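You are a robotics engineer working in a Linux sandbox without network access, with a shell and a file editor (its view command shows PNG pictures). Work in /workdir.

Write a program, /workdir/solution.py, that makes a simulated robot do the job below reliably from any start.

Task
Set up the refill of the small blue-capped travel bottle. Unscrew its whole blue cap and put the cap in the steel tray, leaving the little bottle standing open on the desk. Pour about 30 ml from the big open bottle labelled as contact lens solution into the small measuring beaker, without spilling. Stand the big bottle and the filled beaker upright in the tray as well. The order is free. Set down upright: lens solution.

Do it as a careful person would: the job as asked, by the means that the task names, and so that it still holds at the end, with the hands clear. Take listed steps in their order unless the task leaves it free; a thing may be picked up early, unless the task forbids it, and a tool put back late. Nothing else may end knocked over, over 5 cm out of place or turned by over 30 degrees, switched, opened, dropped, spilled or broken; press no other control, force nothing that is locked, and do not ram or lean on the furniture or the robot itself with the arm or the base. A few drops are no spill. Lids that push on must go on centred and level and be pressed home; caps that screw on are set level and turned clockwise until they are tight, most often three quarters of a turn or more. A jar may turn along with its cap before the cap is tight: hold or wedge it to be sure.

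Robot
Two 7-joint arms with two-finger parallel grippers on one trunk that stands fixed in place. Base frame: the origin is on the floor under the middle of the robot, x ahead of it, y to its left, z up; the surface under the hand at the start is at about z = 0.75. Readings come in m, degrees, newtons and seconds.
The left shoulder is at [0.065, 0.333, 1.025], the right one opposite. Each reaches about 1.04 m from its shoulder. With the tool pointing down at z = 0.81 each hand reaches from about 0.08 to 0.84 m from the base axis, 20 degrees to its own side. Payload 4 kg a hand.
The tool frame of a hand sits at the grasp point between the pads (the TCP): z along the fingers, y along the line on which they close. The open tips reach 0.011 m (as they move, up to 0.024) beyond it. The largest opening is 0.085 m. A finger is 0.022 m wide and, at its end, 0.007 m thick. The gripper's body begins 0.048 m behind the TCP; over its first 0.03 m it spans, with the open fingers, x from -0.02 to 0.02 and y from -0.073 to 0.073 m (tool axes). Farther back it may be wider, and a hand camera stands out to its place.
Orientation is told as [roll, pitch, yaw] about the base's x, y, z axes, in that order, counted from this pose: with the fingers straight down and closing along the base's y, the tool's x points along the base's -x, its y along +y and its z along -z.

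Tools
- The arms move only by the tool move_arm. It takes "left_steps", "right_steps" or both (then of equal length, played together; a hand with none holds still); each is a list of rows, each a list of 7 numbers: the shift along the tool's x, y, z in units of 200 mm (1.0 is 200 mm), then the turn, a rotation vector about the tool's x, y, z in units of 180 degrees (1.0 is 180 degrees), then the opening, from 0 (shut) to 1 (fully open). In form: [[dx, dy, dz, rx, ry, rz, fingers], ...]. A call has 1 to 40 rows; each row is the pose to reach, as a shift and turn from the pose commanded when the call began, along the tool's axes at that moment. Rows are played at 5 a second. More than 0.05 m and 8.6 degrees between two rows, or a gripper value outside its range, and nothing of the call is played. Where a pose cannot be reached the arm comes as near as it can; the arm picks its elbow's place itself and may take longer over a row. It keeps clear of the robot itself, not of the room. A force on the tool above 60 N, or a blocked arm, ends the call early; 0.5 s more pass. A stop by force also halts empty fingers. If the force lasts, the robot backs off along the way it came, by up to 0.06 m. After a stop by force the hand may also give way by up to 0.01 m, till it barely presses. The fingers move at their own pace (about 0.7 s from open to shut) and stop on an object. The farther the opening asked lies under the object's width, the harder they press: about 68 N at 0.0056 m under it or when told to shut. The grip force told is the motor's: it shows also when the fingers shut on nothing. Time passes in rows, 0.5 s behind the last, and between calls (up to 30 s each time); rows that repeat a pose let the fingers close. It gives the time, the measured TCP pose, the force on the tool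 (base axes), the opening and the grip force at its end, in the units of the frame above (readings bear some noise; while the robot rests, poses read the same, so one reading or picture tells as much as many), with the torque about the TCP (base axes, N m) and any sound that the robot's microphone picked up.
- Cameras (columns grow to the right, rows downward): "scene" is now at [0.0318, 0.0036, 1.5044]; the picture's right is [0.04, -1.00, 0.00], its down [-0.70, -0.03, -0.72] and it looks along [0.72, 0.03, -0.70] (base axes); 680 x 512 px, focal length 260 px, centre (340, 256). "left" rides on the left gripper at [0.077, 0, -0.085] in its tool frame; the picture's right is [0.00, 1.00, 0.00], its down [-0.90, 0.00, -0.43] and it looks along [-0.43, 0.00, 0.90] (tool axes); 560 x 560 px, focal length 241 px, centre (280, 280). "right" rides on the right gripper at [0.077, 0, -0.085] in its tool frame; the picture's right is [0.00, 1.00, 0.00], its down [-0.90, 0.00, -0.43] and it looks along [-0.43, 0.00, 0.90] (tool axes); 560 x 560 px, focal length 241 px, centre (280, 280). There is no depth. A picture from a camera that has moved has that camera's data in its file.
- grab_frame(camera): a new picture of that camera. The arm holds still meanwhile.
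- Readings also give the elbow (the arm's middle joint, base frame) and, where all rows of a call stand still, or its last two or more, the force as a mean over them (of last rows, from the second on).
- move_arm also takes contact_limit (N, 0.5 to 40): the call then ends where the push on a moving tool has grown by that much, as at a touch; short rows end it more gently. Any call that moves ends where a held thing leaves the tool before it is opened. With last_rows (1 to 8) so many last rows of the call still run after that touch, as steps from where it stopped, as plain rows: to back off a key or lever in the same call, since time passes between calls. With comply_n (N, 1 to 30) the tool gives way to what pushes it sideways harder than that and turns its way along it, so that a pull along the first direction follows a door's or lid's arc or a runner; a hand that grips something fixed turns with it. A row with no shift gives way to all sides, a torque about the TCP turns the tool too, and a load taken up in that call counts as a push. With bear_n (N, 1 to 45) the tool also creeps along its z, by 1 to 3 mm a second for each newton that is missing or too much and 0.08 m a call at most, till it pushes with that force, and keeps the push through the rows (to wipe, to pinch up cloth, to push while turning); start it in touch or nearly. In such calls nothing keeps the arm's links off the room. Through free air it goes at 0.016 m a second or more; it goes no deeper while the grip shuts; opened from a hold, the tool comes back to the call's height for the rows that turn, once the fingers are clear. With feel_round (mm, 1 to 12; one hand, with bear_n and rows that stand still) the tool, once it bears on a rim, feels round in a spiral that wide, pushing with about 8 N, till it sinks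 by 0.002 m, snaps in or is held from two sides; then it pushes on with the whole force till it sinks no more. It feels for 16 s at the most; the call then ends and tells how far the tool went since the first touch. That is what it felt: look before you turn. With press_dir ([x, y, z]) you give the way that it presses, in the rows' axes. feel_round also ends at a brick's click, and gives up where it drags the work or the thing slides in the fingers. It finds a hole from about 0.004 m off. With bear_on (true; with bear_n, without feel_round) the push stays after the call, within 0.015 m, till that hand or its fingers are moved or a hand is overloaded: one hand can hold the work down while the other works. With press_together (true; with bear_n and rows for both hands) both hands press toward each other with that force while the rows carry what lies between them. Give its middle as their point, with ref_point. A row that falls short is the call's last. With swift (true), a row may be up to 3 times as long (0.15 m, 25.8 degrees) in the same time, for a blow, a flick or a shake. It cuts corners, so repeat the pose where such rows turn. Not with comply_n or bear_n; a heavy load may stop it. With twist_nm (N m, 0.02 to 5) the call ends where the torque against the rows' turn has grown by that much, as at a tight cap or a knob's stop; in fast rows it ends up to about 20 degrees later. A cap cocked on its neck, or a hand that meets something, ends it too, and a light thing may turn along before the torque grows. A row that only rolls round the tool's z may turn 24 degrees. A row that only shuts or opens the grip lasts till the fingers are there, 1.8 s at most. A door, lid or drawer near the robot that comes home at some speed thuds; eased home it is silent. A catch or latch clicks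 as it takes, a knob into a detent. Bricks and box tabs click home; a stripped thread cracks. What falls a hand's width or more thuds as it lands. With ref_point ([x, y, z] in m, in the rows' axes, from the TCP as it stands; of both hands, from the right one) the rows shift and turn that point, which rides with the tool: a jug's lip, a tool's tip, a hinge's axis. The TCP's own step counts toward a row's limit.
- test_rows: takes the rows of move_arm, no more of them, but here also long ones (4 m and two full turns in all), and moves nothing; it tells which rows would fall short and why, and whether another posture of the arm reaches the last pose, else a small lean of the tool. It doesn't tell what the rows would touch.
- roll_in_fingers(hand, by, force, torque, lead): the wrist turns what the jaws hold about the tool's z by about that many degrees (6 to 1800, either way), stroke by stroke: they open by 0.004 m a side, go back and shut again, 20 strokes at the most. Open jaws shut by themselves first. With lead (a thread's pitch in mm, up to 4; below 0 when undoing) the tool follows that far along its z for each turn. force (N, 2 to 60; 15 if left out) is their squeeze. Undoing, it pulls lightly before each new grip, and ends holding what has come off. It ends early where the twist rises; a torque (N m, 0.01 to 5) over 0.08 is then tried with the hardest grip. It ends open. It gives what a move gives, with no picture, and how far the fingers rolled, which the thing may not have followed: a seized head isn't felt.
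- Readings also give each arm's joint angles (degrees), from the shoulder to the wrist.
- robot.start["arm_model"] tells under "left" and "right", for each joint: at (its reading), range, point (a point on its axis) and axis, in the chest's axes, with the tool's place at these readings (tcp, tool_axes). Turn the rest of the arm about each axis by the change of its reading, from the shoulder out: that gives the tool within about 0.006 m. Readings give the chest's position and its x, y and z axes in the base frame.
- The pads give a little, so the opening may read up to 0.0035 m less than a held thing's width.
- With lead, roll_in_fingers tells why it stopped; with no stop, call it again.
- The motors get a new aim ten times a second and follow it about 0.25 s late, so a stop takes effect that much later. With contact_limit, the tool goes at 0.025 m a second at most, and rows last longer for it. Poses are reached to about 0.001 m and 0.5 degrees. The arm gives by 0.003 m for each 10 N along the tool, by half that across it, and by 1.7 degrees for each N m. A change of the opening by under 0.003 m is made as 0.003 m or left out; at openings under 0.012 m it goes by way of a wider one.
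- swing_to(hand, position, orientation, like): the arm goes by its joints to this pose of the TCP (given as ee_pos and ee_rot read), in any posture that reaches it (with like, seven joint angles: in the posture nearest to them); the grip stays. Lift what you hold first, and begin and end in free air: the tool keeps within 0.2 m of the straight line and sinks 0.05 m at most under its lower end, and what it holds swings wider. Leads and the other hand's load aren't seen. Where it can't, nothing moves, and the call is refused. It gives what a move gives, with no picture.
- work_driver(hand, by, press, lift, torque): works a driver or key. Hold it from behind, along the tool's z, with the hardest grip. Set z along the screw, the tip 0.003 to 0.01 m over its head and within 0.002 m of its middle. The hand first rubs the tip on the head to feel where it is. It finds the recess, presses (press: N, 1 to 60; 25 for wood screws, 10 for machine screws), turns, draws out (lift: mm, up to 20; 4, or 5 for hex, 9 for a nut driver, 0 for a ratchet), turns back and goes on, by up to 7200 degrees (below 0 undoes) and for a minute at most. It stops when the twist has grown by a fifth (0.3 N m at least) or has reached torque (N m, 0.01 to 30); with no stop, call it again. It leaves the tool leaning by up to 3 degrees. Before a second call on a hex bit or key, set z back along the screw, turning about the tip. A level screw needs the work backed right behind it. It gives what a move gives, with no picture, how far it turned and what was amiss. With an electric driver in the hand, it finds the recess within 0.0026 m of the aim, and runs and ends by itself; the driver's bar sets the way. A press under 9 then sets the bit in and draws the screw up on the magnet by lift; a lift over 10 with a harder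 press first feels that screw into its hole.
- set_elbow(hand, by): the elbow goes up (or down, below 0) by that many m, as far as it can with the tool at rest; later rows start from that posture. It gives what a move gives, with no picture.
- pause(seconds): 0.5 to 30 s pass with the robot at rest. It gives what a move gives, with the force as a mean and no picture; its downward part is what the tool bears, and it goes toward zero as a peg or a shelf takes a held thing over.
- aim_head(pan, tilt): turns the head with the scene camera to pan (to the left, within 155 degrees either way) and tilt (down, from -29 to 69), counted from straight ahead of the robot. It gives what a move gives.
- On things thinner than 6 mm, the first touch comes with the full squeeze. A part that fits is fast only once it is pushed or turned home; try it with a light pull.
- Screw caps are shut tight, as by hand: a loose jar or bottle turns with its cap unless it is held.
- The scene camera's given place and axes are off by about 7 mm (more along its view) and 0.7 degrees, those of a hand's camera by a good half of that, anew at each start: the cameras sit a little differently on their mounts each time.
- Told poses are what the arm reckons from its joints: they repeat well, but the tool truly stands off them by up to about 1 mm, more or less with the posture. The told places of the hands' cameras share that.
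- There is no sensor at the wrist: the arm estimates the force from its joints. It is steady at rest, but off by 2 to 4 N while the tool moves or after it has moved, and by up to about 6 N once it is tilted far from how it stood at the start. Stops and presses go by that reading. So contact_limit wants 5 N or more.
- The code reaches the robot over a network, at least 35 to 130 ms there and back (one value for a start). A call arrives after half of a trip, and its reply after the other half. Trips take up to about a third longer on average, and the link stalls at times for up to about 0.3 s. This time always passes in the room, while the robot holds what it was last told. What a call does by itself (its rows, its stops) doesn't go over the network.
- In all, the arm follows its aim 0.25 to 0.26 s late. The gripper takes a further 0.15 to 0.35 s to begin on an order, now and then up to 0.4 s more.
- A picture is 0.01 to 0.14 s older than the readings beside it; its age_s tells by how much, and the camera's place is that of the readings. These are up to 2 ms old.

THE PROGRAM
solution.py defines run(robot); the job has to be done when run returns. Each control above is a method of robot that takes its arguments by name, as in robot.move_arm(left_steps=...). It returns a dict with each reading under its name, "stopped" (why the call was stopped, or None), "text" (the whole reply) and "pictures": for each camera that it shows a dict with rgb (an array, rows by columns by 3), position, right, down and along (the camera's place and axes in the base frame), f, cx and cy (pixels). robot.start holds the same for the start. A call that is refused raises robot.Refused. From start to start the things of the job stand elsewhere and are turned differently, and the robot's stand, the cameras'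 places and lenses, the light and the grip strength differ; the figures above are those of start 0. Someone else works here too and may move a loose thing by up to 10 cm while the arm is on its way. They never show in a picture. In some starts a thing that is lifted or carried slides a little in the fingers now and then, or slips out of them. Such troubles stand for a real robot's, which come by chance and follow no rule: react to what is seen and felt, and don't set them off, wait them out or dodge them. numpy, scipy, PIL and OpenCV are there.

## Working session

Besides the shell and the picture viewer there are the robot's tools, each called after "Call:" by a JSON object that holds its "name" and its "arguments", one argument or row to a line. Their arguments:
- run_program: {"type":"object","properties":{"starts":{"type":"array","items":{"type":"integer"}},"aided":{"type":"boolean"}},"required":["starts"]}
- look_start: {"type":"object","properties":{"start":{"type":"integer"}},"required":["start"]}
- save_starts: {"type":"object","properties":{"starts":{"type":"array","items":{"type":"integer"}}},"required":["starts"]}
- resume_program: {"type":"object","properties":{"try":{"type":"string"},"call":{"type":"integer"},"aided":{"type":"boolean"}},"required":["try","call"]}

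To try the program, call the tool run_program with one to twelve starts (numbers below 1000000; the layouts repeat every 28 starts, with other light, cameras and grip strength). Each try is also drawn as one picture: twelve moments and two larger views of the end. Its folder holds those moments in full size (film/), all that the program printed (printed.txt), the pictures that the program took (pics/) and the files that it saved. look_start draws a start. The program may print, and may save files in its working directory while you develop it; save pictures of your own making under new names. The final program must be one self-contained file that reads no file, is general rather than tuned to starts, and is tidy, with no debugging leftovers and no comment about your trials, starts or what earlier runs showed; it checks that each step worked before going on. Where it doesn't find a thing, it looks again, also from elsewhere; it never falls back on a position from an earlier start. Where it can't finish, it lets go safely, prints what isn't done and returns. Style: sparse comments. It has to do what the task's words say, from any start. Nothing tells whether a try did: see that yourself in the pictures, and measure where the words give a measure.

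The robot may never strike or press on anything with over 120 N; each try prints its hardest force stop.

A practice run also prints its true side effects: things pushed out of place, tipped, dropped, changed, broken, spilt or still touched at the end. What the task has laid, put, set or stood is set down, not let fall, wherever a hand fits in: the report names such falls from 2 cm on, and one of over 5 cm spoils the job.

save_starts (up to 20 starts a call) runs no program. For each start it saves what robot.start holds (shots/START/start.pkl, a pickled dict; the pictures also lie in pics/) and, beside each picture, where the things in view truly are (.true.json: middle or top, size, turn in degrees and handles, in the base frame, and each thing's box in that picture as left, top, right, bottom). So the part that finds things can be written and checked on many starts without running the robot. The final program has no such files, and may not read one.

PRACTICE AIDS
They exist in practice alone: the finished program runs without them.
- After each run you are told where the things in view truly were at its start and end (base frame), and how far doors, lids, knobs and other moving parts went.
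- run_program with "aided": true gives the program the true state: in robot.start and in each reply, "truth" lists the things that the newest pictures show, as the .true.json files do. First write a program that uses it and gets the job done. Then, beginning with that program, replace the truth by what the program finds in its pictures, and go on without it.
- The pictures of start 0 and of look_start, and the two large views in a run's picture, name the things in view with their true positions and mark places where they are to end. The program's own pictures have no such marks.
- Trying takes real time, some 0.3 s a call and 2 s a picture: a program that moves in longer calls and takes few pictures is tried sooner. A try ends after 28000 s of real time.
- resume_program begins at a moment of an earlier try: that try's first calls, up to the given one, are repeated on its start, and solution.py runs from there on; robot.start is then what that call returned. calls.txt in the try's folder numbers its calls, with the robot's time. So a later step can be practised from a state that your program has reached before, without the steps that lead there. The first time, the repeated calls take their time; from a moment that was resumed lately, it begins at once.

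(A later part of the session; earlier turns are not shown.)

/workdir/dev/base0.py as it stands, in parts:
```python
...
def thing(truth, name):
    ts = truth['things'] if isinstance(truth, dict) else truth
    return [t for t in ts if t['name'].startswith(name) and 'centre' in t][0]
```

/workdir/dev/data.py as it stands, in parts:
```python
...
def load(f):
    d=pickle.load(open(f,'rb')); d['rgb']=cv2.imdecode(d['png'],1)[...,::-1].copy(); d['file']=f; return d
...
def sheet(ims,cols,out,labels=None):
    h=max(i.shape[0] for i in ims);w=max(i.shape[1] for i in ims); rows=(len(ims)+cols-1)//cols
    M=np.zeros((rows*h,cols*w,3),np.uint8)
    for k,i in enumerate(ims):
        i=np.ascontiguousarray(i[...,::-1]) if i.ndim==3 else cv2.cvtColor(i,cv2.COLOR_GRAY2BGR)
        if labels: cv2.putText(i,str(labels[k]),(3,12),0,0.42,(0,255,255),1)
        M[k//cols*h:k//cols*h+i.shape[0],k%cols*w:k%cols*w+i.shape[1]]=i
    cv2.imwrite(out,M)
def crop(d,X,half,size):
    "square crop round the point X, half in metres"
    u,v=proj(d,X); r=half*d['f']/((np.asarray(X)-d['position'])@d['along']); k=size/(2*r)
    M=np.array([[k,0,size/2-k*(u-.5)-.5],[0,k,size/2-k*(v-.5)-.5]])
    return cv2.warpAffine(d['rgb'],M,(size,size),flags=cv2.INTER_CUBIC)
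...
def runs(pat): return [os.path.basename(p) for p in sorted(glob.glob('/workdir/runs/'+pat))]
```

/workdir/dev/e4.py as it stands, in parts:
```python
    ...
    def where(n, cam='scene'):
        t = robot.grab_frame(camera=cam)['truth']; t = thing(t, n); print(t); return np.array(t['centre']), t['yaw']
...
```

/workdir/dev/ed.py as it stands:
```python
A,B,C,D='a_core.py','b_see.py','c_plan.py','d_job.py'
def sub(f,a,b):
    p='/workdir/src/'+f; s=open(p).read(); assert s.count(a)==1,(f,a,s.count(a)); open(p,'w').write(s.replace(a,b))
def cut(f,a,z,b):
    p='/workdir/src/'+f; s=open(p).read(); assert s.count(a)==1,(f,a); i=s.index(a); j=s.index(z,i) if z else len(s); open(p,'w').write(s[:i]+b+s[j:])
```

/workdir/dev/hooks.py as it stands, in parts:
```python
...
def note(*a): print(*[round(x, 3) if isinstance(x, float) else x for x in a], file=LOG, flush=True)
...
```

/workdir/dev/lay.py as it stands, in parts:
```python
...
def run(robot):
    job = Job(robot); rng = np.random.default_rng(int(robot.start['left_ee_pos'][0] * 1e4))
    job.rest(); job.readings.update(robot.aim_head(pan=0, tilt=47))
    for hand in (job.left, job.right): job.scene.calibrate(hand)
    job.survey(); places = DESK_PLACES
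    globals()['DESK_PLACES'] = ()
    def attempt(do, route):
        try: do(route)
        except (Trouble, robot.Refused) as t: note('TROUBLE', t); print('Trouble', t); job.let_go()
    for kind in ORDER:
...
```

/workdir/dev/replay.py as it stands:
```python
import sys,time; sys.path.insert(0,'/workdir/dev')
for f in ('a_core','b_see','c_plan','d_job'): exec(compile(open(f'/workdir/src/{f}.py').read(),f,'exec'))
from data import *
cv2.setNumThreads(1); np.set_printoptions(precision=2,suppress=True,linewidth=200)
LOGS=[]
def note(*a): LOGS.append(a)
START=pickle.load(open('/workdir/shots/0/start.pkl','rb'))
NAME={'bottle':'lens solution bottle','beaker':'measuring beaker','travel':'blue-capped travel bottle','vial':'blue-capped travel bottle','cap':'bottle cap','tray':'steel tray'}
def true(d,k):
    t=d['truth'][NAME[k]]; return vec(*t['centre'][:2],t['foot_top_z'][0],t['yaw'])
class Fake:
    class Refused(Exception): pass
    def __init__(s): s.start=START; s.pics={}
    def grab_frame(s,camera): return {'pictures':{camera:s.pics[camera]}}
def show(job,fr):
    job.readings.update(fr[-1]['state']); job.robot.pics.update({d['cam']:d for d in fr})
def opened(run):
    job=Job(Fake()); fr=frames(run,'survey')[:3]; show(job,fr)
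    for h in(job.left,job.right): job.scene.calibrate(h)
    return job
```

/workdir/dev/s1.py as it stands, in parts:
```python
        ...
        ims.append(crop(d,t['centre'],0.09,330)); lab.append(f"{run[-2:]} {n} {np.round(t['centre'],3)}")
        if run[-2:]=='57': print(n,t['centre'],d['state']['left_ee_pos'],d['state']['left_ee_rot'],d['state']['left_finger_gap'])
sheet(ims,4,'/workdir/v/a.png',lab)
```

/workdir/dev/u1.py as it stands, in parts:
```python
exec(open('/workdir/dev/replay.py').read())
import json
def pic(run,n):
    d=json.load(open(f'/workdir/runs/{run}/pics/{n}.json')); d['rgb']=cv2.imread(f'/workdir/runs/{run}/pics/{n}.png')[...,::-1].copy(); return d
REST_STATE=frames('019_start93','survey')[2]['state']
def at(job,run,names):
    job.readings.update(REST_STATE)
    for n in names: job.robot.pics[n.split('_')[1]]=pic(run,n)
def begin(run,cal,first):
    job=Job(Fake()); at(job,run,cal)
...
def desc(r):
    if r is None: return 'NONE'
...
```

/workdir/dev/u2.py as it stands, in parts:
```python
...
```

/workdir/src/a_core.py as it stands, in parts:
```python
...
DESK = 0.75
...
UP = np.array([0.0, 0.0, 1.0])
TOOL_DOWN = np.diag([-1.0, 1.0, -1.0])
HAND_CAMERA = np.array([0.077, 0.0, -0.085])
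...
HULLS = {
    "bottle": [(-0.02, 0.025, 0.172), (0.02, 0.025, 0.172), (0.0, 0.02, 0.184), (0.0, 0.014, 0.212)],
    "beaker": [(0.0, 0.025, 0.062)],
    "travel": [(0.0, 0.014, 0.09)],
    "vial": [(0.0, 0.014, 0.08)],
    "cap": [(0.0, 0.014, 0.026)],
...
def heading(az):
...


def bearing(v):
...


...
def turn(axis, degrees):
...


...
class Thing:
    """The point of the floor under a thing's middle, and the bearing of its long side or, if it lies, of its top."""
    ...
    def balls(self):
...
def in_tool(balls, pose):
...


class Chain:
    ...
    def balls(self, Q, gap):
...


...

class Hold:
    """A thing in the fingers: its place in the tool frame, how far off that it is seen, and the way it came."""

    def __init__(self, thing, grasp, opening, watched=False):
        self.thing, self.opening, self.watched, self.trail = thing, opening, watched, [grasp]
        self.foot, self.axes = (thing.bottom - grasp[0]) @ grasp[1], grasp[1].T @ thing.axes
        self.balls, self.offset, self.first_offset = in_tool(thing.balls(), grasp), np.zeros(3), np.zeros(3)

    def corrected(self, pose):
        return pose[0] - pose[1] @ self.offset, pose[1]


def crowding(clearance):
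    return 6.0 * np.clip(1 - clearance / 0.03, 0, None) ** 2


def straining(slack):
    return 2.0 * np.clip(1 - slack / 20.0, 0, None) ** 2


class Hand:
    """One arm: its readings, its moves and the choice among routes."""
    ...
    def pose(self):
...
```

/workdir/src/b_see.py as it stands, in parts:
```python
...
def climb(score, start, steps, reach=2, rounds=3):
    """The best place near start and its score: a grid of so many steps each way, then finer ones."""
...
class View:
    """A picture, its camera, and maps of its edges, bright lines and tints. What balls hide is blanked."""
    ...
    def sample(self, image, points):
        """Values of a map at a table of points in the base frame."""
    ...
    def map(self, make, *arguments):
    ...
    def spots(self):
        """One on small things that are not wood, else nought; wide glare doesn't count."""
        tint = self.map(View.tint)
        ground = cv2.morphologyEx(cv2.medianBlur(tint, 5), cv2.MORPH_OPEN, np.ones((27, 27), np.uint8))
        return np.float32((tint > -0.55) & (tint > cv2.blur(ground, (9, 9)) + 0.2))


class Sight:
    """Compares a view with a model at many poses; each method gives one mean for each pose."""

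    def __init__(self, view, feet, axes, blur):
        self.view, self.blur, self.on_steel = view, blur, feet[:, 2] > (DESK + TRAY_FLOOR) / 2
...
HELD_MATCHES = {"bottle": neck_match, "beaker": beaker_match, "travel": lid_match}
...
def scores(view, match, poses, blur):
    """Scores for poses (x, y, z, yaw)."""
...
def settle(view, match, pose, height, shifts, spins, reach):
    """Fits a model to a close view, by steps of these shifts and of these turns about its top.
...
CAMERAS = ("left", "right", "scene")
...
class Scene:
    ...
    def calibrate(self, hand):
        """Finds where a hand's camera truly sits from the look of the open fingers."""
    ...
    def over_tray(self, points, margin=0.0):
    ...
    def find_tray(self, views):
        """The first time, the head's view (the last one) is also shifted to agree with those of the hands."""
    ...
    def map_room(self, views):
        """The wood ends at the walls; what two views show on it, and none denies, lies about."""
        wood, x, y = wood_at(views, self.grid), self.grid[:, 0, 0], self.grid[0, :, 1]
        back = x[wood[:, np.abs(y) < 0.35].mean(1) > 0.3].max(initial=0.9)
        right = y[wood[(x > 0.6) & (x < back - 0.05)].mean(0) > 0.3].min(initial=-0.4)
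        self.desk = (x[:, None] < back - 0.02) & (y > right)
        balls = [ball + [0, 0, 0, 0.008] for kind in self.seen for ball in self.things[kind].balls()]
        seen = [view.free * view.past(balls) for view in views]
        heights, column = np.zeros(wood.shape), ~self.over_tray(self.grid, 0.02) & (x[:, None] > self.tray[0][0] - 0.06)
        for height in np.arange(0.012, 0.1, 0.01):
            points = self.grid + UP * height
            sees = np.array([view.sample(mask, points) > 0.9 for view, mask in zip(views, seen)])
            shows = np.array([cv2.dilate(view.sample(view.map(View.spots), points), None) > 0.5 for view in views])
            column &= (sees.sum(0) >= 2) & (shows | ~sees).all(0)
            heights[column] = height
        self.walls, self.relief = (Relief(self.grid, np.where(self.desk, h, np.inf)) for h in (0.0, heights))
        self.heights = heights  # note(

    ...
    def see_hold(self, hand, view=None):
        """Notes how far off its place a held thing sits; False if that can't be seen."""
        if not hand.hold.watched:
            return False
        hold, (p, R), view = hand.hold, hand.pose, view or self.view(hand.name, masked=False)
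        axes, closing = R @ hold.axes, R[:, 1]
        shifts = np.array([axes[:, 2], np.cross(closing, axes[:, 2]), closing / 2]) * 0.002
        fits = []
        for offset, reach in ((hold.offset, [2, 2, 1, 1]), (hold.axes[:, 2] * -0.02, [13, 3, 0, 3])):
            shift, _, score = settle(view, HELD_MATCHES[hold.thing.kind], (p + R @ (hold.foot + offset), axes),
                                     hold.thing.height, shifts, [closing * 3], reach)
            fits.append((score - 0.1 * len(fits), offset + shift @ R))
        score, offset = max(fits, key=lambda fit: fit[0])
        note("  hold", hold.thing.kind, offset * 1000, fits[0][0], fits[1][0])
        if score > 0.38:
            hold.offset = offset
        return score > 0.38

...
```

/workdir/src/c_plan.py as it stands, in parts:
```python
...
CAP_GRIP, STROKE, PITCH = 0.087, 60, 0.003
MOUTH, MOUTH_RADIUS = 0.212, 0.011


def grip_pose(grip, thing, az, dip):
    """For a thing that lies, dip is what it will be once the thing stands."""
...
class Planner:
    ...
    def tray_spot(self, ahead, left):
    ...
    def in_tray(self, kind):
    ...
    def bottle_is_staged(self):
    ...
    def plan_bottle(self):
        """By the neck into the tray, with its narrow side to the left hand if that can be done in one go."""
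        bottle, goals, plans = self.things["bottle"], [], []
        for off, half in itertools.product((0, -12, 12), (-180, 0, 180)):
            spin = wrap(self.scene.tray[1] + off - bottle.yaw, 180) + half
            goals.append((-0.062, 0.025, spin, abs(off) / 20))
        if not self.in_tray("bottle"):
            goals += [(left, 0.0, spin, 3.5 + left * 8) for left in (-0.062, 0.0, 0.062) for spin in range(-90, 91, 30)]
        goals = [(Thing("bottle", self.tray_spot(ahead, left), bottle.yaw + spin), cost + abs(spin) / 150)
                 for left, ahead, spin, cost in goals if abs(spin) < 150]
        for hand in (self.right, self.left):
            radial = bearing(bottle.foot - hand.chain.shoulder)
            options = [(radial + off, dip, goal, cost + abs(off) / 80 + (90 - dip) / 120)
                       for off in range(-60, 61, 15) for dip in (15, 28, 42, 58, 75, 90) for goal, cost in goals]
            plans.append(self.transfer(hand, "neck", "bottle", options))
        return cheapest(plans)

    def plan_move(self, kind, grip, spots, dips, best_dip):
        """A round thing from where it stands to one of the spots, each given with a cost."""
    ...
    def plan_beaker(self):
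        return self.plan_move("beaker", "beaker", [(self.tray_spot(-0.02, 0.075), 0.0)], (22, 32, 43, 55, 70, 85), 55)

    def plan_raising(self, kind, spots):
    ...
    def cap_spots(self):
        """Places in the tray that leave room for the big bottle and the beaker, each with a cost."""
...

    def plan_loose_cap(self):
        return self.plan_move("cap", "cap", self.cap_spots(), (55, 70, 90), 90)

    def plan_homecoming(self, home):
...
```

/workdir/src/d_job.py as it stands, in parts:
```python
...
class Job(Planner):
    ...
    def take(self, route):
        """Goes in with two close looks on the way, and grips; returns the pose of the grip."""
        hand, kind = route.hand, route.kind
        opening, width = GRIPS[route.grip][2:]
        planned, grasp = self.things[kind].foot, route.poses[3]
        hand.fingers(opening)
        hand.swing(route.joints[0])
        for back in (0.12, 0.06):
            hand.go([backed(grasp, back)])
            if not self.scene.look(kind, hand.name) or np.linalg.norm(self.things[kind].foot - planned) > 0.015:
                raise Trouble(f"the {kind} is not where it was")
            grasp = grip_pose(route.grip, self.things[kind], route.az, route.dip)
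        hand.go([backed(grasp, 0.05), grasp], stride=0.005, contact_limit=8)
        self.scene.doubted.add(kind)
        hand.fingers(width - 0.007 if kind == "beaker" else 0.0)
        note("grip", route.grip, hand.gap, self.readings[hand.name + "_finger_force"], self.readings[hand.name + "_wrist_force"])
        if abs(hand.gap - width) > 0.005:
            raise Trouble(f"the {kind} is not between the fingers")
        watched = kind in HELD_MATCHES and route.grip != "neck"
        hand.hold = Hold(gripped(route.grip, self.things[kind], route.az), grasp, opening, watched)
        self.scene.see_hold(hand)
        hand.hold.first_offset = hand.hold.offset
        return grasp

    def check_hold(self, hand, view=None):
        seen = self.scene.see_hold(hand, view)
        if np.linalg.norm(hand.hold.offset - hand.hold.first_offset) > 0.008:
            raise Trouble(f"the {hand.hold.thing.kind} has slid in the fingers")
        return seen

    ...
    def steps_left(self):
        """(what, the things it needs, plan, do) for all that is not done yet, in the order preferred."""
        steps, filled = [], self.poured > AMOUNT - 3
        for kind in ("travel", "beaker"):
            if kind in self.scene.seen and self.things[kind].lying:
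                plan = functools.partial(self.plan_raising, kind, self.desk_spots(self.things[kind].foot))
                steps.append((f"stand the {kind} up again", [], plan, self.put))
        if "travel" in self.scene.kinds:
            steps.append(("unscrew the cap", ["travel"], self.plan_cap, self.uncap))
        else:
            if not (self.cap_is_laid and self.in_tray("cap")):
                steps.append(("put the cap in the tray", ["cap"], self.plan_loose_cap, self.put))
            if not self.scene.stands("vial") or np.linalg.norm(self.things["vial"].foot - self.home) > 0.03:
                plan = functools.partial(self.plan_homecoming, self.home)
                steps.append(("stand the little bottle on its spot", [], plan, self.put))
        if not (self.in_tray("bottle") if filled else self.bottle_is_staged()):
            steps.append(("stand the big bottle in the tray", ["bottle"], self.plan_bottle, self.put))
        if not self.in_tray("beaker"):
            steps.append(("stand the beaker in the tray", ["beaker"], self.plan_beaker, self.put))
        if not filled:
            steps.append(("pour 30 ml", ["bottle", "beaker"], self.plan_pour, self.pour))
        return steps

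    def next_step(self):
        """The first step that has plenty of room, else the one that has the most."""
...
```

View /workdir/v/a.png

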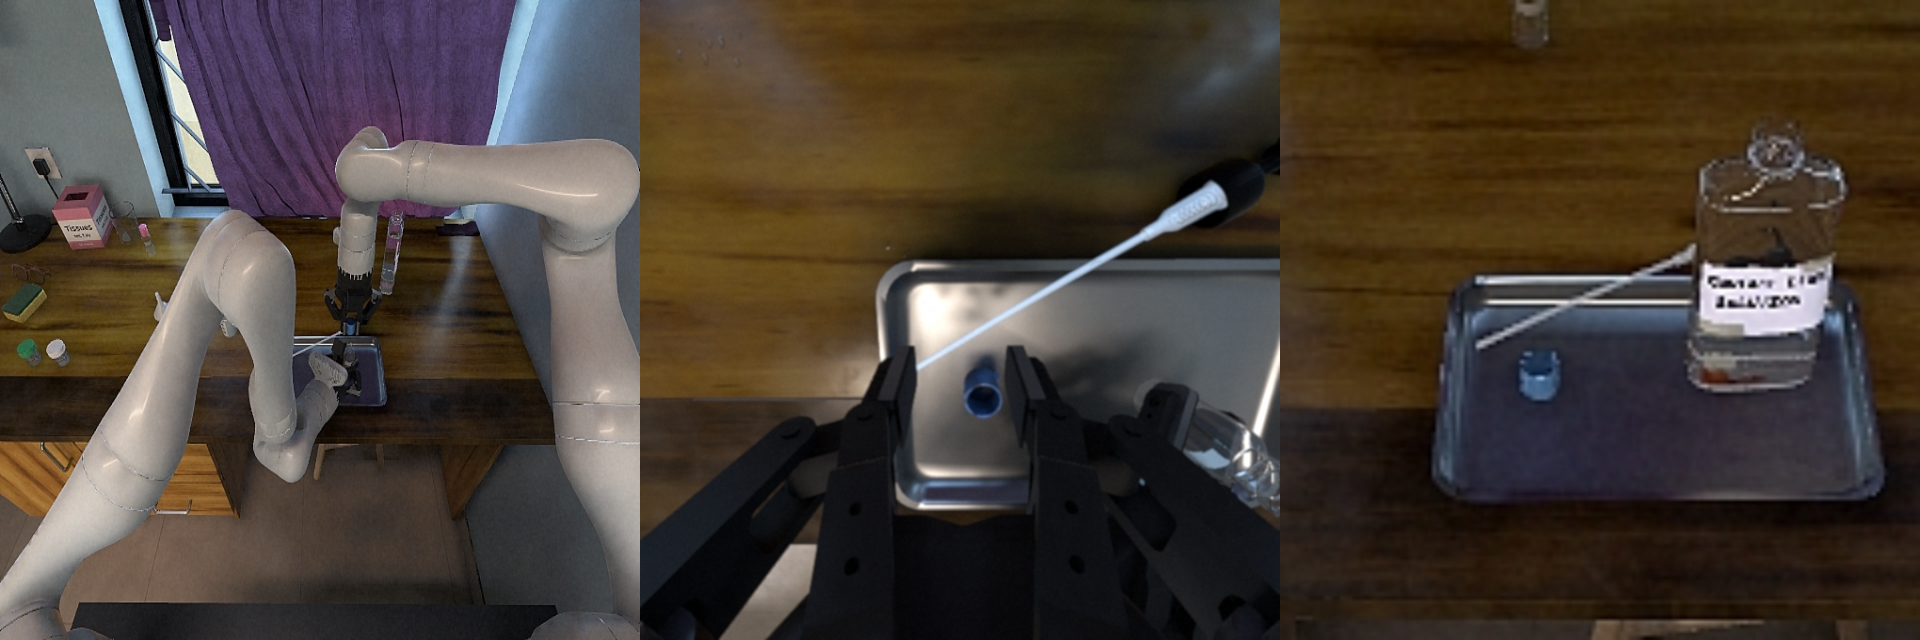

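```bash
cd /workdir; ls shots | tr '\n' ' '; python3 - <<'E'
import sys; sys.path.insert(0,'dev')
from data import *
ims=[];lab=[];done={}
for r in runs('0[01]*_start*')+runs('02[0-2]_start*'):
    n=int(r.split('start')[1])
    f=f'/workdir/runs/{r}/d004.pkl'
    if not os.path.exists(f): continue
    d=pickle.load(open(f,'rb'))
    if d.get('cam')!='scene' or 'steel tray' not in d.get('truth',{}): continue
    done[n%28]=f
for k in sorted(done):
    d=load(done[k]); c=d['truth']['steel tray']['centre']
    ims.append(crop(d,np.array([c[0]+0.04,c[1],0.76]),0.22,250)); lab.append(k)
print(lab); sheet(ims,7,'v/a.png',lab)
E
```

```text
0 1 10 11 12 13 14 15 16 17 18 19 2 20 21 22 23 24 25 26 27 3 4 5 6 7 8 9 [11, 16, 22]
```

View /workdir/v/a.png

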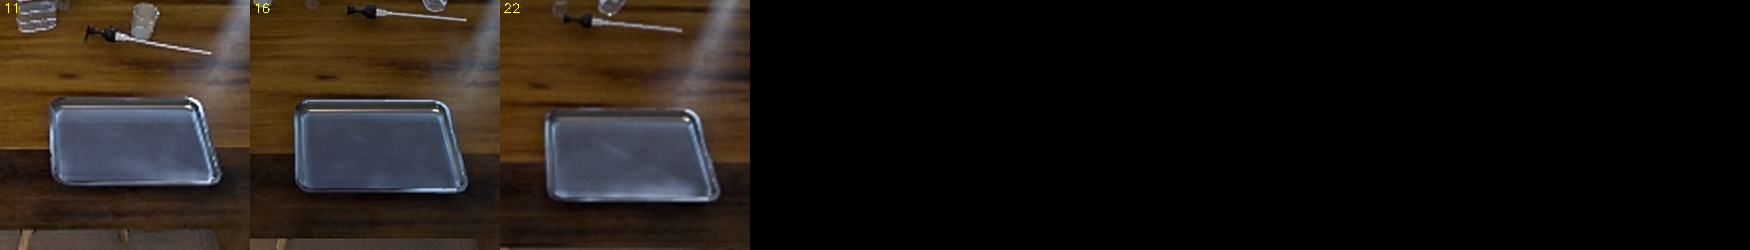

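```bash
cd /workdir; python3 - <<'E'
import sys,json; sys.path.insert(0,'dev')
from data import *
ims=[];lab=[];done={}
for r in runs('0[012]*_start*'):
    n=int(r.split('start')[1])
    fs=sorted(glob.glob(f'/workdir/runs/{r}/pics/0[0-2][0-9]_scene.png'))
    if len(fs)>1 and int(r[:3])>=9: done[n%28]=fs[1]
for k in sorted(done):
    f=done[k]; d=json.load(open(f[:-3]+'json')); d={a:np.array(b) for a,b in d.items()}; d['rgb']=cv2.imread(f)[...,::-1].copy()
    t=json.load(open(glob.glob(f'shots/{k}/pics/*scene.true.json')[0]))
    t=t if isinstance(t,list) else t['things']
    c=[x for x in t if x['name']=='steel tray'][0]; c=c.get('centre') or c.get('top')
    ims.append(crop(d,np.array([c[0]+0.04,c[1],0.76]),0.22,250)); lab.append(k)
print(lab); sheet(ims,7,'v/a.png',lab)
E
```

```text
[0, 1, 2, 3, 4, 5, 6, 7, 8, 9, 10, 11, 12, 13, 14, 15, 16, 17, 18, 19, 20, 21, 22, 23, 24, 25, 26, 27]
```

View /workdir/v/a.png

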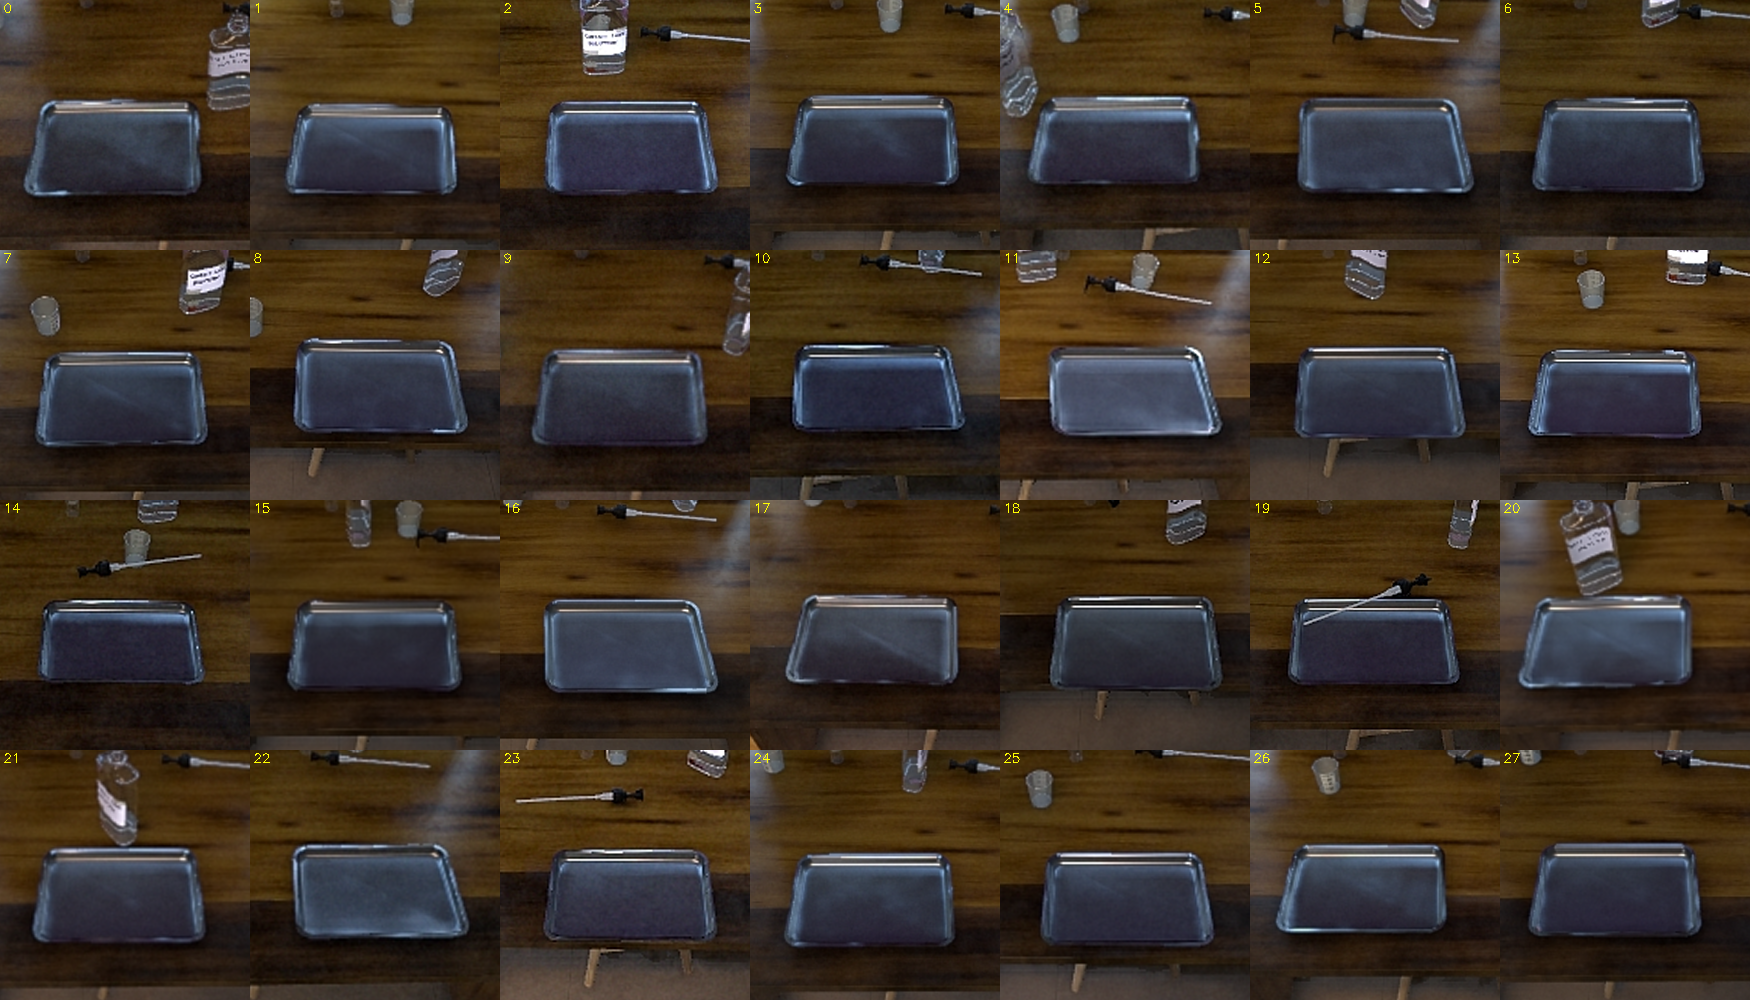

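```bash
cd /workdir; cat > dev/u3.py <<'E'
exec(open('/workdir/dev/u1.py').read())
job=Job(Fake()); S=job.scene; ims=[];lab=[];res=[]
for r in runs('0[012]*_start*'):
    n=int(r.split('start')[1])
    fs=sorted(glob.glob(f'/workdir/runs/{r}/pics/0[0-2][0-9]_scene.png'))
    if len(fs)<2 or int(r[:3])<9: continue
    d=pic(r,os.path.basename(fs[1])[:-4]); V=View(d,np.array(d['position']))
    t=json.load(open(glob.glob(f'shots/{n%28}/pics/*scene.true.json')[0])); t=t if isinstance(t,list) else t['things']
    c=[x for x in t if x['name']=='steel tray'][0]; c=c.get('centre') or c.get('top')
    p,sc=climb(lambda poses: scores(V,tray_match,poses,1.0),(*c[:2],DESK,90),(.006,.006,0,3),(4,4,0,1)); S.tray=p[:2],p[3]
    b=cv2.morphologyEx(cv2.GaussianBlur(V.rgb[...,1],(0,0),.6),cv2.MORPH_TOPHAT,np.ones((7,7)))
    v=V.sample(b,S.grid+UP*.02)
    res.append((r,n%28==19,[int(v[S.over_tray(S.grid,m)].max()) for m in(-.024,-.028,-.032,-.036)],round(sc,2)))
for x in sorted(res,key=lambda x:-x[2][2])[:16]: print(x)
print(len(res))
E
python3 dev/u3.py
cat > dev/u4.py <<'E'
exec(open('/workdir/dev/replay.py').read())
for run in sys.argv[1:]:
    job=Job(Fake()); print(run); last=None
    for f in sorted(glob.glob(f'/workdir/runs/{run}/d[0-9]*.pkl')):
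        d=pickle.load(open(f,'rb')); h=d['holds'].get('left')
        if not h or h['kind']!='bottle' or d['cam']!='left' or not d['tag'].startswith(('see_hold','read_beaker')): continue
        d=load(f); show(job,[d]); job.scene.mounts=d['mounts']; p,R=job.left.pose
        view=job.scene.view('left',masked=False); axes=R@h['axes']; closing=R[:,1]
        shifts=np.array([axes[:,2],np.cross(closing,axes[:,2]),closing/2])*.002; fits=[]
        for offset,reach in ((h['offset'],[2,2,1,1]),(h['axes'][:,2]*-.02,[13,3,0,3])):
            shift,ax,score=settle(view,neck_match,(p+R@(h['foot']+offset),axes),.212,shifts,[closing*3],reach)
            fits.append((score-.1*len(fits),offset+shift@R,ax))
        sc,off,ax=max(fits,key=lambda x:x[0])
        ang=np.degrees(Rotation.from_matrix(ax@axes.T).as_rotvec()@closing)
        top=p+R@(h['foot']+off)+axes[:,2]*.212; tc=np.array(d['truth'][NAME['bottle']]['centre'])
        e0=(top-axes[:,2]*.106-tc)@R@h['axes']*1000; e1=(top-ax[:,2]*.106-tc)@R@h['axes']*1000
        if last is None or abs(ang-last[0])>1.2 or np.abs(off-last[1]).max()>.002: print(f[-7:-4],'%.2f'%sc,'off',(off@h['axes']*1000).round(1),'ang %.1f'%ang,'centre err shift-only',e0.round(1),'with turn',e1.round(1)); last=ang,off
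E
python3 dev/u4.py 019_start46 019_start7 019_start67 019_start93 019_start96 019_start84
```

```text
('023_start103', True, [84, 72, 72, 67], 1.04)
('019_start98', False, [65, 65, 65, 57], 1.16)
('010_start14', False, [51, 51, 51, 43], 1.1)
('012_start38', False, [62, 49, 49, 41], 0.84)
('013_start47', True, [103, 48, 47, 47], 0.98)
('015_start42', False, [96, 74, 44, 18], 0.82)
('014_start75', True, [120, 46, 41, 29], 1.08)
('019_start97', False, [42, 39, 38, 17], 0.97)
('014_start69', False, [92, 37, 36, 35], 1.1)
('010_start11', False, [35, 35, 35, 27], 1.08)
('011_start10', False, [41, 35, 35, 33], 1.11)
('011_start4', False, [90, 55, 32, 30], 0.89)
('012_start39', False, [67, 32, 32, 22], 0.96)
('013_start41', False, [64, 34, 32, 32], 0.92)
('021_start2', False, [42, 41, 32, 13], 1.09)
('014_start68', False, [34, 31, 31, 18], 0.9)
113
019_start46
019_start7
019_start67
019_start93
049 1.02 off [-1.8 -0.2  1.2] ang -3.4 centre err shift-only [ 0.9 -0.2  0. ] with turn [-5.3 -0.2  0.2]
050 1.09 off [  5.   -0.1 -34.2] ang -1.5 centre err shift-only [ 2.1 -0.6 -0.7] with turn [-0.6 -0.6 -0.7]
057 1.05 off [-1.5 -0.5  1. ] ang -2.6 centre err shift-only [1.3 0.1 0.1] with turn [-3.5  0.1  0.2]
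019_start96
053 1.11 off [-0.2  0.2  0.7] ang -2.6 centre err shift-only [ 2.4  0.2 -0.6] with turn [-2.5  0.2 -0.5]
067 0.82 off [-5.5 -0.  -0.8] ang 2.6 centre err shift-only [-5.5 -0.7 -0.6] with turn [-0.7 -0.7 -0.4]
068 0.86 off [-10.3   0.1  -3. ] ang 6.8 centre err shift-only [-14.3  -0.1  -2.2] with turn [-1.8 -0.1 -1.5]
087 1.05 off [-0.5  0.6  0.5] ang -3.0 centre err shift-only [ 1.7  0.2 -0.5] with turn [-3.8  0.2 -0.4]
088 0.91 off [  2.    0.1 -38.5] ang -3.0 centre err shift-only [ 1.8 -0.8 -1. ] with turn [-3.8 -0.8 -0.9]
095 1.00 off [-1.  -0.4  0.2] ang -3.0 centre err shift-only [ 1.7 -1.3 -0.5] with turn [-3.8 -1.3 -0.4]
019_start84
046 0.95 off [-0.3 -0.   0. ] ang -3.7 centre err shift-only [ 2.5  0.4 -0.8] with turn [-4.4  0.4 -0.6]
068 0.88 off [-1.7  0.2  0.8] ang -1.1 centre err shift-only [1.9 0.4 0.3] with turn [-0.2  0.4  0.3]
```

```bash
cd /workdir; cat > dev/u4.py <<'E'
exec(open('/workdir/dev/replay.py').read())
for run in sys.argv[1:]:
    if 'slid' not in open(f'/workdir/runs/{run}/printed.txt').read(): continue
    job=Job(Fake()); last=None
    for f in sorted(glob.glob(f'/workdir/runs/{run}/d[0-9]*.pkl')):
        d=pickle.load(open(f,'rb')); h=d['holds'].get(d['cam'])
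        if not h or h['kind'] not in HELD_MATCHES or not d['tag'].startswith(('see_hold','read_beaker')): continue
        d=load(f); show(job,[d]); job.scene.mounts=d['mounts']; p,R=job.scene.hands[d['cam']].pose; kind=h['kind']; H=HULLS[kind][-1][2]
        view=job.scene.view(d['cam'],masked=False); axes=R@h['axes']; closing=R[:,1]
        shifts=np.array([axes[:,2],np.cross(closing,axes[:,2]),closing/2])*.002; fits=[]
        for offset,reach in ((h['offset'],[2,2,1,1]),(h['axes'][:,2]*-.02,[13,3,0,3])):
            shift,ax,score=settle(view,HELD_MATCHES[kind],(p+R@(h['foot']+offset),axes),H,shifts,[closing*3],reach)
            fits.append((score-.1*len(fits),offset+shift@R,ax))
        sc,off,ax=max(fits,key=lambda x:x[0])
        ang=np.degrees(Rotation.from_matrix(ax@axes.T).as_rotvec()@closing)
        t=d['truth'].get(NAME[kind])
        if not t: continue
        top=p+R@(h['foot']+off)+axes[:,2]*H; tc=np.array(t['centre']); c={'bottle':.106,'beaker':.031,'travel':.05}[kind]
        e0=(top-axes[:,2]*c-tc)@R@h['axes']*1000
        if 'take' in d['tag']: first=off,ang,e0
        true=-np.degrees((e0-first[2])[0]/1000/c)
        if np.linalg.norm(off-first[0])>.005 or abs(ang-first[1])>4 or abs(true)>5:
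            if last is None or abs(ang-last[0])>2 or np.abs(off-last[1]).max()>.003: print(run,f[-7:-4],kind,'%.2f'%sc,'off',((off-first[0])@h['axes']*1000).round(1),'first %.1f ang %.1f true %.1f'%(first[1],ang-first[1],true),flush=True); last=ang,off
E
python3 dev/u4.py $(cd runs; ls -d 01[3-9]_* 02[01]_*) 2>&1 | tail -70
```

```text
Traceback (most recent call last):
  File "/workdir/dev/u4.py", line 21, in <module>
    true=-np.degrees((e0-first[2])[0]/1000/c)
                         ^^^^^
NameError: name 'first' is not defined. Did you mean: 'fits'?
```

```bash
cd /workdir; cat > dev/u3.py <<'E'
exec(open('/workdir/dev/u1.py').read())
res=[]
def thin(self):
    grey=np.log(cv2.GaussianBlur(self.rgb[...,1],(0,0),.6)+30)
    return cv2.dilate(cv2.morphologyEx(grey,cv2.MORPH_TOPHAT,np.ones((5,5))),None)
for r in runs('01[3-9]_start*')+runs('023_start*'):
    n=int(r.split('start')[1])
    fs=[os.path.basename(f)[:-4] for f in sorted(glob.glob(f'/workdir/runs/{r}/pics/*.png'))][3:8]
    if len(fs)<5 or 'scene' not in fs[4]: continue
    job=Job(Fake()); at(job,r,fs[:2]); S=job.scene
    for h in(job.left,job.right): S.calibrate(h)
    at(job,r,fs[2:]); V=[S.view(c) for c in CAMERAS]; S.tray=S.find_tray(V)
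    if not S.tray: continue
    v=np.max([np.min([w.sample(w.map(thin),S.grid+UP*z) for w in V],0) for z in np.arange(.01,.045,.005)],0)
    res.append((r,n%28==19,[round(float(v[S.over_tray(S.grid,m)].max()),2) for m in(-.024,-.028,-.032,-.036)]))
    if n%28==19: pickle.dump((v,S.tray),open(f'v/tube{n}.pkl','wb'))
for x in sorted(res,key=lambda x:-x[2][2])[:12]: print(x)
print(len(res))
E
python3 dev/u3.py
```

```text
('023_start103', True, [0.51, 0.51, 0.44, 0.43])
('023_start107', False, [0.32, 0.15, 0.08, 0.03])
('015_start35', False, [0.06, 0.05, 0.05, 0.04])
('015_start46', False, [0.14, 0.05, 0.05, 0.05])
('018_start46', False, [0.1, 0.06, 0.05, 0.05])
('019_start98', False, [0.2, 0.05, 0.05, 0.05])
('023_start101', False, [0.28, 0.11, 0.05, 0.04])
('023_start106', False, [0.05, 0.05, 0.05, 0.04])
('023_start109', False, [0.25, 0.05, 0.05, 0.05])
('015_start48', False, [0.11, 0.04, 0.04, 0.03])
('016_start57', False, [0.29, 0.06, 0.04, 0.04])
('016_start58', False, [0.05, 0.04, 0.04, 0.03])
52
```

```bash
cd /workdir; sed -i "s/job=Job(Fake()); last=None/job=Job(Fake()); last=first=pk=None/; s/if 'take' in d\['tag'\]: first=off,ang,e0/if 'take' in d['tag'] or pk!=kind: first=off,ang,e0; pk=kind/" dev/u4.py; python3 dev/u4.py $(cd runs; ls -d 01[3-9]_* 02[01]_*) 2>&1 | tail -70
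```

```text
018_start46 044 travel 1.10 off [ 2.8 -0.1 -1.2] first 6.0 ang -6.0 true -3.9
018_start46 057 bottle 0.98 off [  4.3   0.3 -27.5] first 0.0 ang -1.9 true -0.6
018_start46 066 bottle 0.99 off [-5.  -0.5 -6. ] first -0.4 ang 1.9 true 1.8
018_start46 098 bottle 1.03 off [-0.7  0.  -6.7] first 0.7 ang -0.4 true 0.3
018_start7 012 travel 1.16 off [ 2.5 -0.1 -1. ] first 3.8 ang -5.3 true -2.0
018_start7 046 bottle 1.13 off [-4.   0.1 -5.7] first -0.8 ang 0.4 true 1.3
018_start7 047 bottle 1.07 off [ -5.7   0.1 -10.7] first -0.8 ang 0.4 true 1.7
018_start7 057 bottle 0.98 off [  3.5  -0.  -32.7] first -0.4 ang -0.7 true -0.5
018_start7 073 bottle 0.59 off [-5.5 -0.1 -0.3] first -2.6 ang 6.0 true 3.8
019_start93 012 travel 1.17 off [ 2.5  0.1 -1.5] first 4.9 ang -5.3 true -3.4
019_start93 050 bottle 1.09 off [  6.7   0.1 -35.5] first -3.4 ang 1.9 true -0.6
019_start96 067 bottle 0.82 off [-5.3 -0.3 -1.5] first -2.6 ang 5.2 true 4.3
019_start96 068 bottle 0.86 off [-10.   -0.1  -3.8] first -2.6 ang 9.4 true 9.0
019_start96 088 bottle 0.91 off [  2.5  -0.5 -39. ] first -3.0 ang -0.0 true -0.0
```

```bash
cd /workdir/dev; python3 - <<'E'
from ed import *
cut(A,'class Hold:','def crowding','''class Hold:
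    """A thing in the fingers: its place in the tool frame, how far off that it is seen, and the way it came."""

    def __init__(self, thing, grasp, opening, watched=False):
        self.thing, self.opening, self.watched, self.trail = thing, opening, watched, [grasp]
        self.foot, self.axes = (thing.bottom - grasp[0]) @ grasp[1], grasp[1].T @ thing.axes
        self.balls = in_tool(thing.balls(), grasp)
        self.offset = self.first_offset = np.zeros(3)
        self.pivot = self.first_pivot = 0.0

    def has_slid(self):
        return np.linalg.norm(self.offset - self.first_offset) > 0.008

    def corrected(self, pose):
        """The pose that makes up for the shift of the thing's top and, for the tall bottle, for its pivoting."""
        pivot = (self.pivot - self.first_pivot) * (self.has_slid() and self.thing.kind == "bottle")
        top, R = self.foot + self.axes[:, 2] * self.thing.height, pose[1] @ turn((0, 1, 0), -pivot)
        return pose[0] + pose[1] @ top - R @ (top + self.offset), R


''')
cut(B,'''        for offset, reach in ((hold.offset, [2, 2, 1, 1])''','''        return score > 0.38''','''        for offset, reach in ((hold.offset, [2, 2, 1, 4]), (hold.axes[:, 2] * -0.02, [13, 5, 0, 4])):
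            shift, turned, score = settle(view, HELD_MATCHES[hold.thing.kind], (p + R @ (hold.foot + offset), axes),
                                          hold.thing.height, shifts, [closing * 3], reach)
            pivot = Rotation.from_matrix(turned @ axes.T).as_rotvec(degrees=True) @ closing
            fits.append((score - 0.1 * len(fits), offset + shift @ R, pivot))
        score, offset, pivot = max(fits, key=lambda fit: fit[0])
        note("  hold", hold.thing.kind, offset * 1000, pivot, fits[0][0], fits[1][0])
        if score > 0.38:
            hold.offset, hold.pivot = offset, pivot
''')
sub(D,"        hand.hold.first_offset = hand.hold.offset\n","        hand.hold.first_offset, hand.hold.first_pivot = hand.hold.offset, hand.hold.pivot\n")
sub(D,"if np.linalg.norm(hand.hold.offset - hand.hold.first_offset) > 0.008:","if hand.hold.has_slid():")
sub(B,'''        return np.float32((tint > -0.55) & (tint > cv2.blur(ground, (9, 9)) + 0.2))
''','''        return np.float32((tint > -0.55) & (tint > cv2.blur(ground, (9, 9)) + 0.2))

    def streaks(self):
        """High on and beside thin bright things."""
        grey = np.log(cv2.GaussianBlur(self.rgb[..., 1], (0, 0), 0.6) + 30)
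        return cv2.dilate(cv2.morphologyEx(grey, cv2.MORPH_TOPHAT, np.ones((5, 5))), None)
''')
sub(B,'''            heights[column] = height
''','''            bright = np.array([view.sample(view.map(View.streaks), points) > 0.2 for view in views])
            heights[column | (sees & bright).all(0) & self.over_tray(points, -0.032)] = height
''')
sub(B,'''"""The wood ends at the walls; what two views show on it, and none denies, lies about."""''',
'''"""The wood ends at the walls. What the views agree on over the wood or across the tray lies about."""''')
sub(C,'''MOUTH, MOUTH_RADIUS = 0.212, 0.011
''','''MOUTH, MOUTH_RADIUS = 0.212, 0.011
# Where things stand for the pour: ahead and to the left of the tray's middle.
STAGE = {"bottle": (0.025, -0.062), "beaker": (-0.02, 0.075)}
''')
sub(C,"goals.append((-0.062, 0.025, spin, abs(off) / 20))",'goals.append((*STAGE["bottle"], spin, abs(off) / 20))')
sub(C,"goals += [(left, 0.0, spin, 3.5","goals += [(0.0, left, spin, 3.5")
sub(C,"for left, ahead, spin, cost in goals if","for ahead, left, spin, cost in goals if")
sub(C,'''        return self.plan_move("beaker", "beaker", [(self.tray_spot(-0.02, 0.075), 0.0)], (22, 32, 43, 55, 70, 85), 55)
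''','''        spot = self.tray_spot(*STAGE["beaker"])
        return self.plan_move("beaker", "beaker", [(spot, 0.0)], (22, 32, 43, 55, 70, 85), 55)
''')
sub(C,'''    def plan_loose_cap(self):
        return self.plan_move("cap", "cap", self.cap_spots(), (55, 70, 90), 90)
''','''    def plan_loose_cap(self, extra=0.0):
        return self.plan_move("cap", "cap", [(spot, cost + extra) for spot, cost in self.cap_spots()], (55, 70, 90), 90)

    def cap_crowds(self, kind):
        return self.in_tray("cap") and np.linalg.norm(self.things["cap"].foot - self.tray_spot(*STAGE[kind])) < 0.062
''')
cut(D,'''        if not (self.in_tray("bottle") if filled''','''        if not filled:''','''        done = {"bottle": self.in_tray("bottle") if filled else self.bottle_is_staged(),
                "beaker": self.in_tray("beaker")}
        if not done["bottle"]:
            steps.append(("stand the big bottle in the tray", ["bottle"], self.plan_bottle, self.put))
        if not done["beaker"]:
            steps.append(("stand the beaker in the tray", ["beaker"], self.plan_beaker, self.put))
        if any(self.cap_crowds(kind) for kind in STAGE if not done[kind]):
            steps.append(("move the cap aside", ["cap"], functools.partial(self.plan_loose_cap, 4.0), self.put))
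''')
E
cd ..; cat > dev/u5.py <<'E'
exec(open('/workdir/dev/u1.py').read())
run='023_start101'
job=begin(run,['007_left','008_right'],['009_left','010_right','011_scene']); S=job.scene
CAM=np.column_stack([[0,1,0],[-.9,0,-.43],[-.43,0,.9]]); CAM=Rotation.from_matrix(CAM/np.linalg.norm(CAM,axis=0)).as_matrix()
def put(n):
    d=pic(run,n); job.robot.pics['left']=d; R=Rotation.from_matrix(np.column_stack([d['right'],d['down'],d['along']])@CAM.T).as_matrix()
    job.readings['left_ee_pos']=np.array(d['position'])-R@HAND_CAMERA; job.readings['left_ee_rot']=Rotation.from_matrix(R@TOOL_DOWN).as_euler('xyz',degrees=True); return job.left.pose
for seq in (['212','214','216','218','220','222','224','227','230','232','234','236','238'],['262','264','266','268','270','273','275','277','280']):
    g=put(seq[0]+'_left'); az=bearing(g[1][:,2]); foot=g[0]-UP*.145+heading(az)*.008
    h=job.left.hold=Hold(Thing('bottle',foot,az),g,.085,True)
    for n in seq:
        put(n+'_left'); t=time.time(); S.see_hold(job.left)
        if n==seq[0]: h.first_offset,h.first_pivot=h.offset,h.pivot
        c=h.corrected(g)
        print(n,(h.offset@h.axes*1000).round(1),'pivot %.1f'%h.pivot,np.round(LOGS[-1][-2:],2),h.has_slid(),'dip %.1f'%np.degrees(np.arcsin(-c[1][2,2])),((c[0]-g[0])*1000).round(1),'%.2fs'%(time.time()-t))
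E
python3 dev/u5.py; cat >> dev/u2.py <<'E'
S.map_room(V); S.seen=set(S.kinds); st=job.next_step(); print(st[1],desc(st[0]),st[0].goal.foot)
job.things['cap']=st[0].goal; st=job.next_step(); print(st[1],desc(st[0]),S.relief is S.walls); job.things['beaker']=st[0].goal; st=job.next_step(); print(st[1],desc(st[0]),S.relief is S.walls)
job=begin(run,['006_left','007_right'],['008_left','009_right','010_scene']); S=job.scene
a=np.uint8(np.clip(np.where(S.over_tray(S.grid),60,0)+S.heights*3000,0,255))[::-1,::-1]
cv2.imwrite('v/a.png',cv2.resize(a,None,fx=3,fy=3,interpolation=0))
E
python3 dev/u2.py
```

```text
212 [-0.8  0.2  1.2] pivot -1.9 [1.08 0.98] False dip 14.0 [-0.3 -0.7 -1.2] 0.11s
214 [-1.   0.2  1.5] pivot -1.5 [1.07 0.96] False dip 14.0 [-0.3 -1.  -1.5] 0.11s
216 [-1.   0.1  1.5] pivot -1.5 [1.06 0.96] False dip 14.0 [-0.2 -1.  -1.5] 0.10s
218 [-1.   0.1  1.5] pivot -1.5 [1.03 0.93] False dip 14.0 [-0.2 -1.  -1.5] 0.12s
220 [-4.8  0.2 -3. ] pivot 3.0 [0.91 0.77] False dip 14.0 [-0.5 -4.7  3. ] 0.10s
222 [-4.8  0.2 -3. ] pivot 3.0 [0.85 0.71] False dip 14.0 [-0.5 -4.7  3. ] 0.10s
224 [-6.5  0.4 -5.3] pivot 4.1 [0.86 0.76] True dip 20.0 [-0.4 -0.   5.7] 0.12s
227 [-6.5  0.4 -5.3] pivot 4.1 [0.68 0.74] True dip 20.0 [-0.4 -0.   5.7] 0.10s
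230 [-6.5  0.4 -5.3] pivot 4.1 [0.91 0.81] True dip 20.0 [-0.4 -0.   5.7] 0.15s
232 [-7.3  0.4 -5. ] pivot 4.9 [0.96 0.86] True dip 20.8 [-0.4  0.1  5.5] 0.10s
234 [-6.   0.4 -5.3] pivot 3.4 [0.98 0.88] True dip 19.3 [-0.4 -0.3  5.7] 0.13s
236 [-5.5  0.4 -5.5] pivot 2.6 [1.02 0.92] True dip 18.5 [-0.4 -0.7  5.9] 0.13s
238 [-7.3  0.4 -5. ] pivot 5.3 [1.05 0.95] True dip 21.1 [-0.3  0.5  5.6] 0.14s
262 [-1.5  0.5  1.7] pivot -1.9 [1.08 0.98] False dip 14.2 [-0.6 -1.5 -1.7] 0.17s
264 [-1.5  0.5  1.7] pivot -1.9 [1.06 0.96] False dip 14.2 [-0.6 -1.5 -1.7] 0.17s
266 [-6.8  0.4 -2.8] pivot 1.9 [1.05 0.95] False dip 14.2 [-0.7 -6.7  2.8] 0.17s
268 [-6.8  0.4 -2.8] pivot 1.9 [1.  0.9] False dip 14.2 [-0.7 -6.7  2.8] 0.17s
270 [-10.3   0.4  -6. ] pivot 3.4 [0.97 0.87] True dip 19.5 [-0.6 -4.6  6.1] 0.17s
273 [-10.3   0.4  -6. ] pivot 3.4 [1.  0.9] True dip 19.5 [-0.6 -4.6  6.1] 0.17s
275 [-10.5   0.2  -5.3] pivot 4.1 [1.07 0.97] True dip 20.2 [-0.4 -4.   5.3] 0.17s
277 [-10.5   0.2  -5.5] pivot 4.1 [1.06 0.96] True dip 20.2 [-0.4 -4.   5.6] 0.17s
280 [-10.8   0.2  -5.3] pivot 4.5 [1.08 0.98] True dip 20.6 [-0.4 -3.9  5.3] 0.16s
(array([ 0.57, -0.04]), np.float64(90.7116201929543)) {'bottle': array([ 0.85, -0.23,  0.75]), 'beaker': array([0.68, 0.26, 0.75]), 'travel': array([0.93, 0.05, 0.75])}
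l c2.8 az-18 dip24 lift0.08 [ 0.57 -0.    0.76] -55 0
{'beaker', 'cap', 'vial', 'bottle'} {'bottle': [0.593, -0.105, 0.753], 'beaker': [0.685, 0.264, 0.75], 'vial': [0.926, 0.055, 0.75], 'cap': [0.572, 0.033, 0.753]}
cap 0.006286461586395088 0.07419067760132292
NONE
NONE
move the cap aside r c6.7 az24 dip55 lift0.05 [ 0.52 -0.05  0.75]
stand the beaker in the tray l c0.6 az-7 dip55 lift0.05 False
pour 30 ml l c2.3 az-87 dip14 lift0.08 False
```

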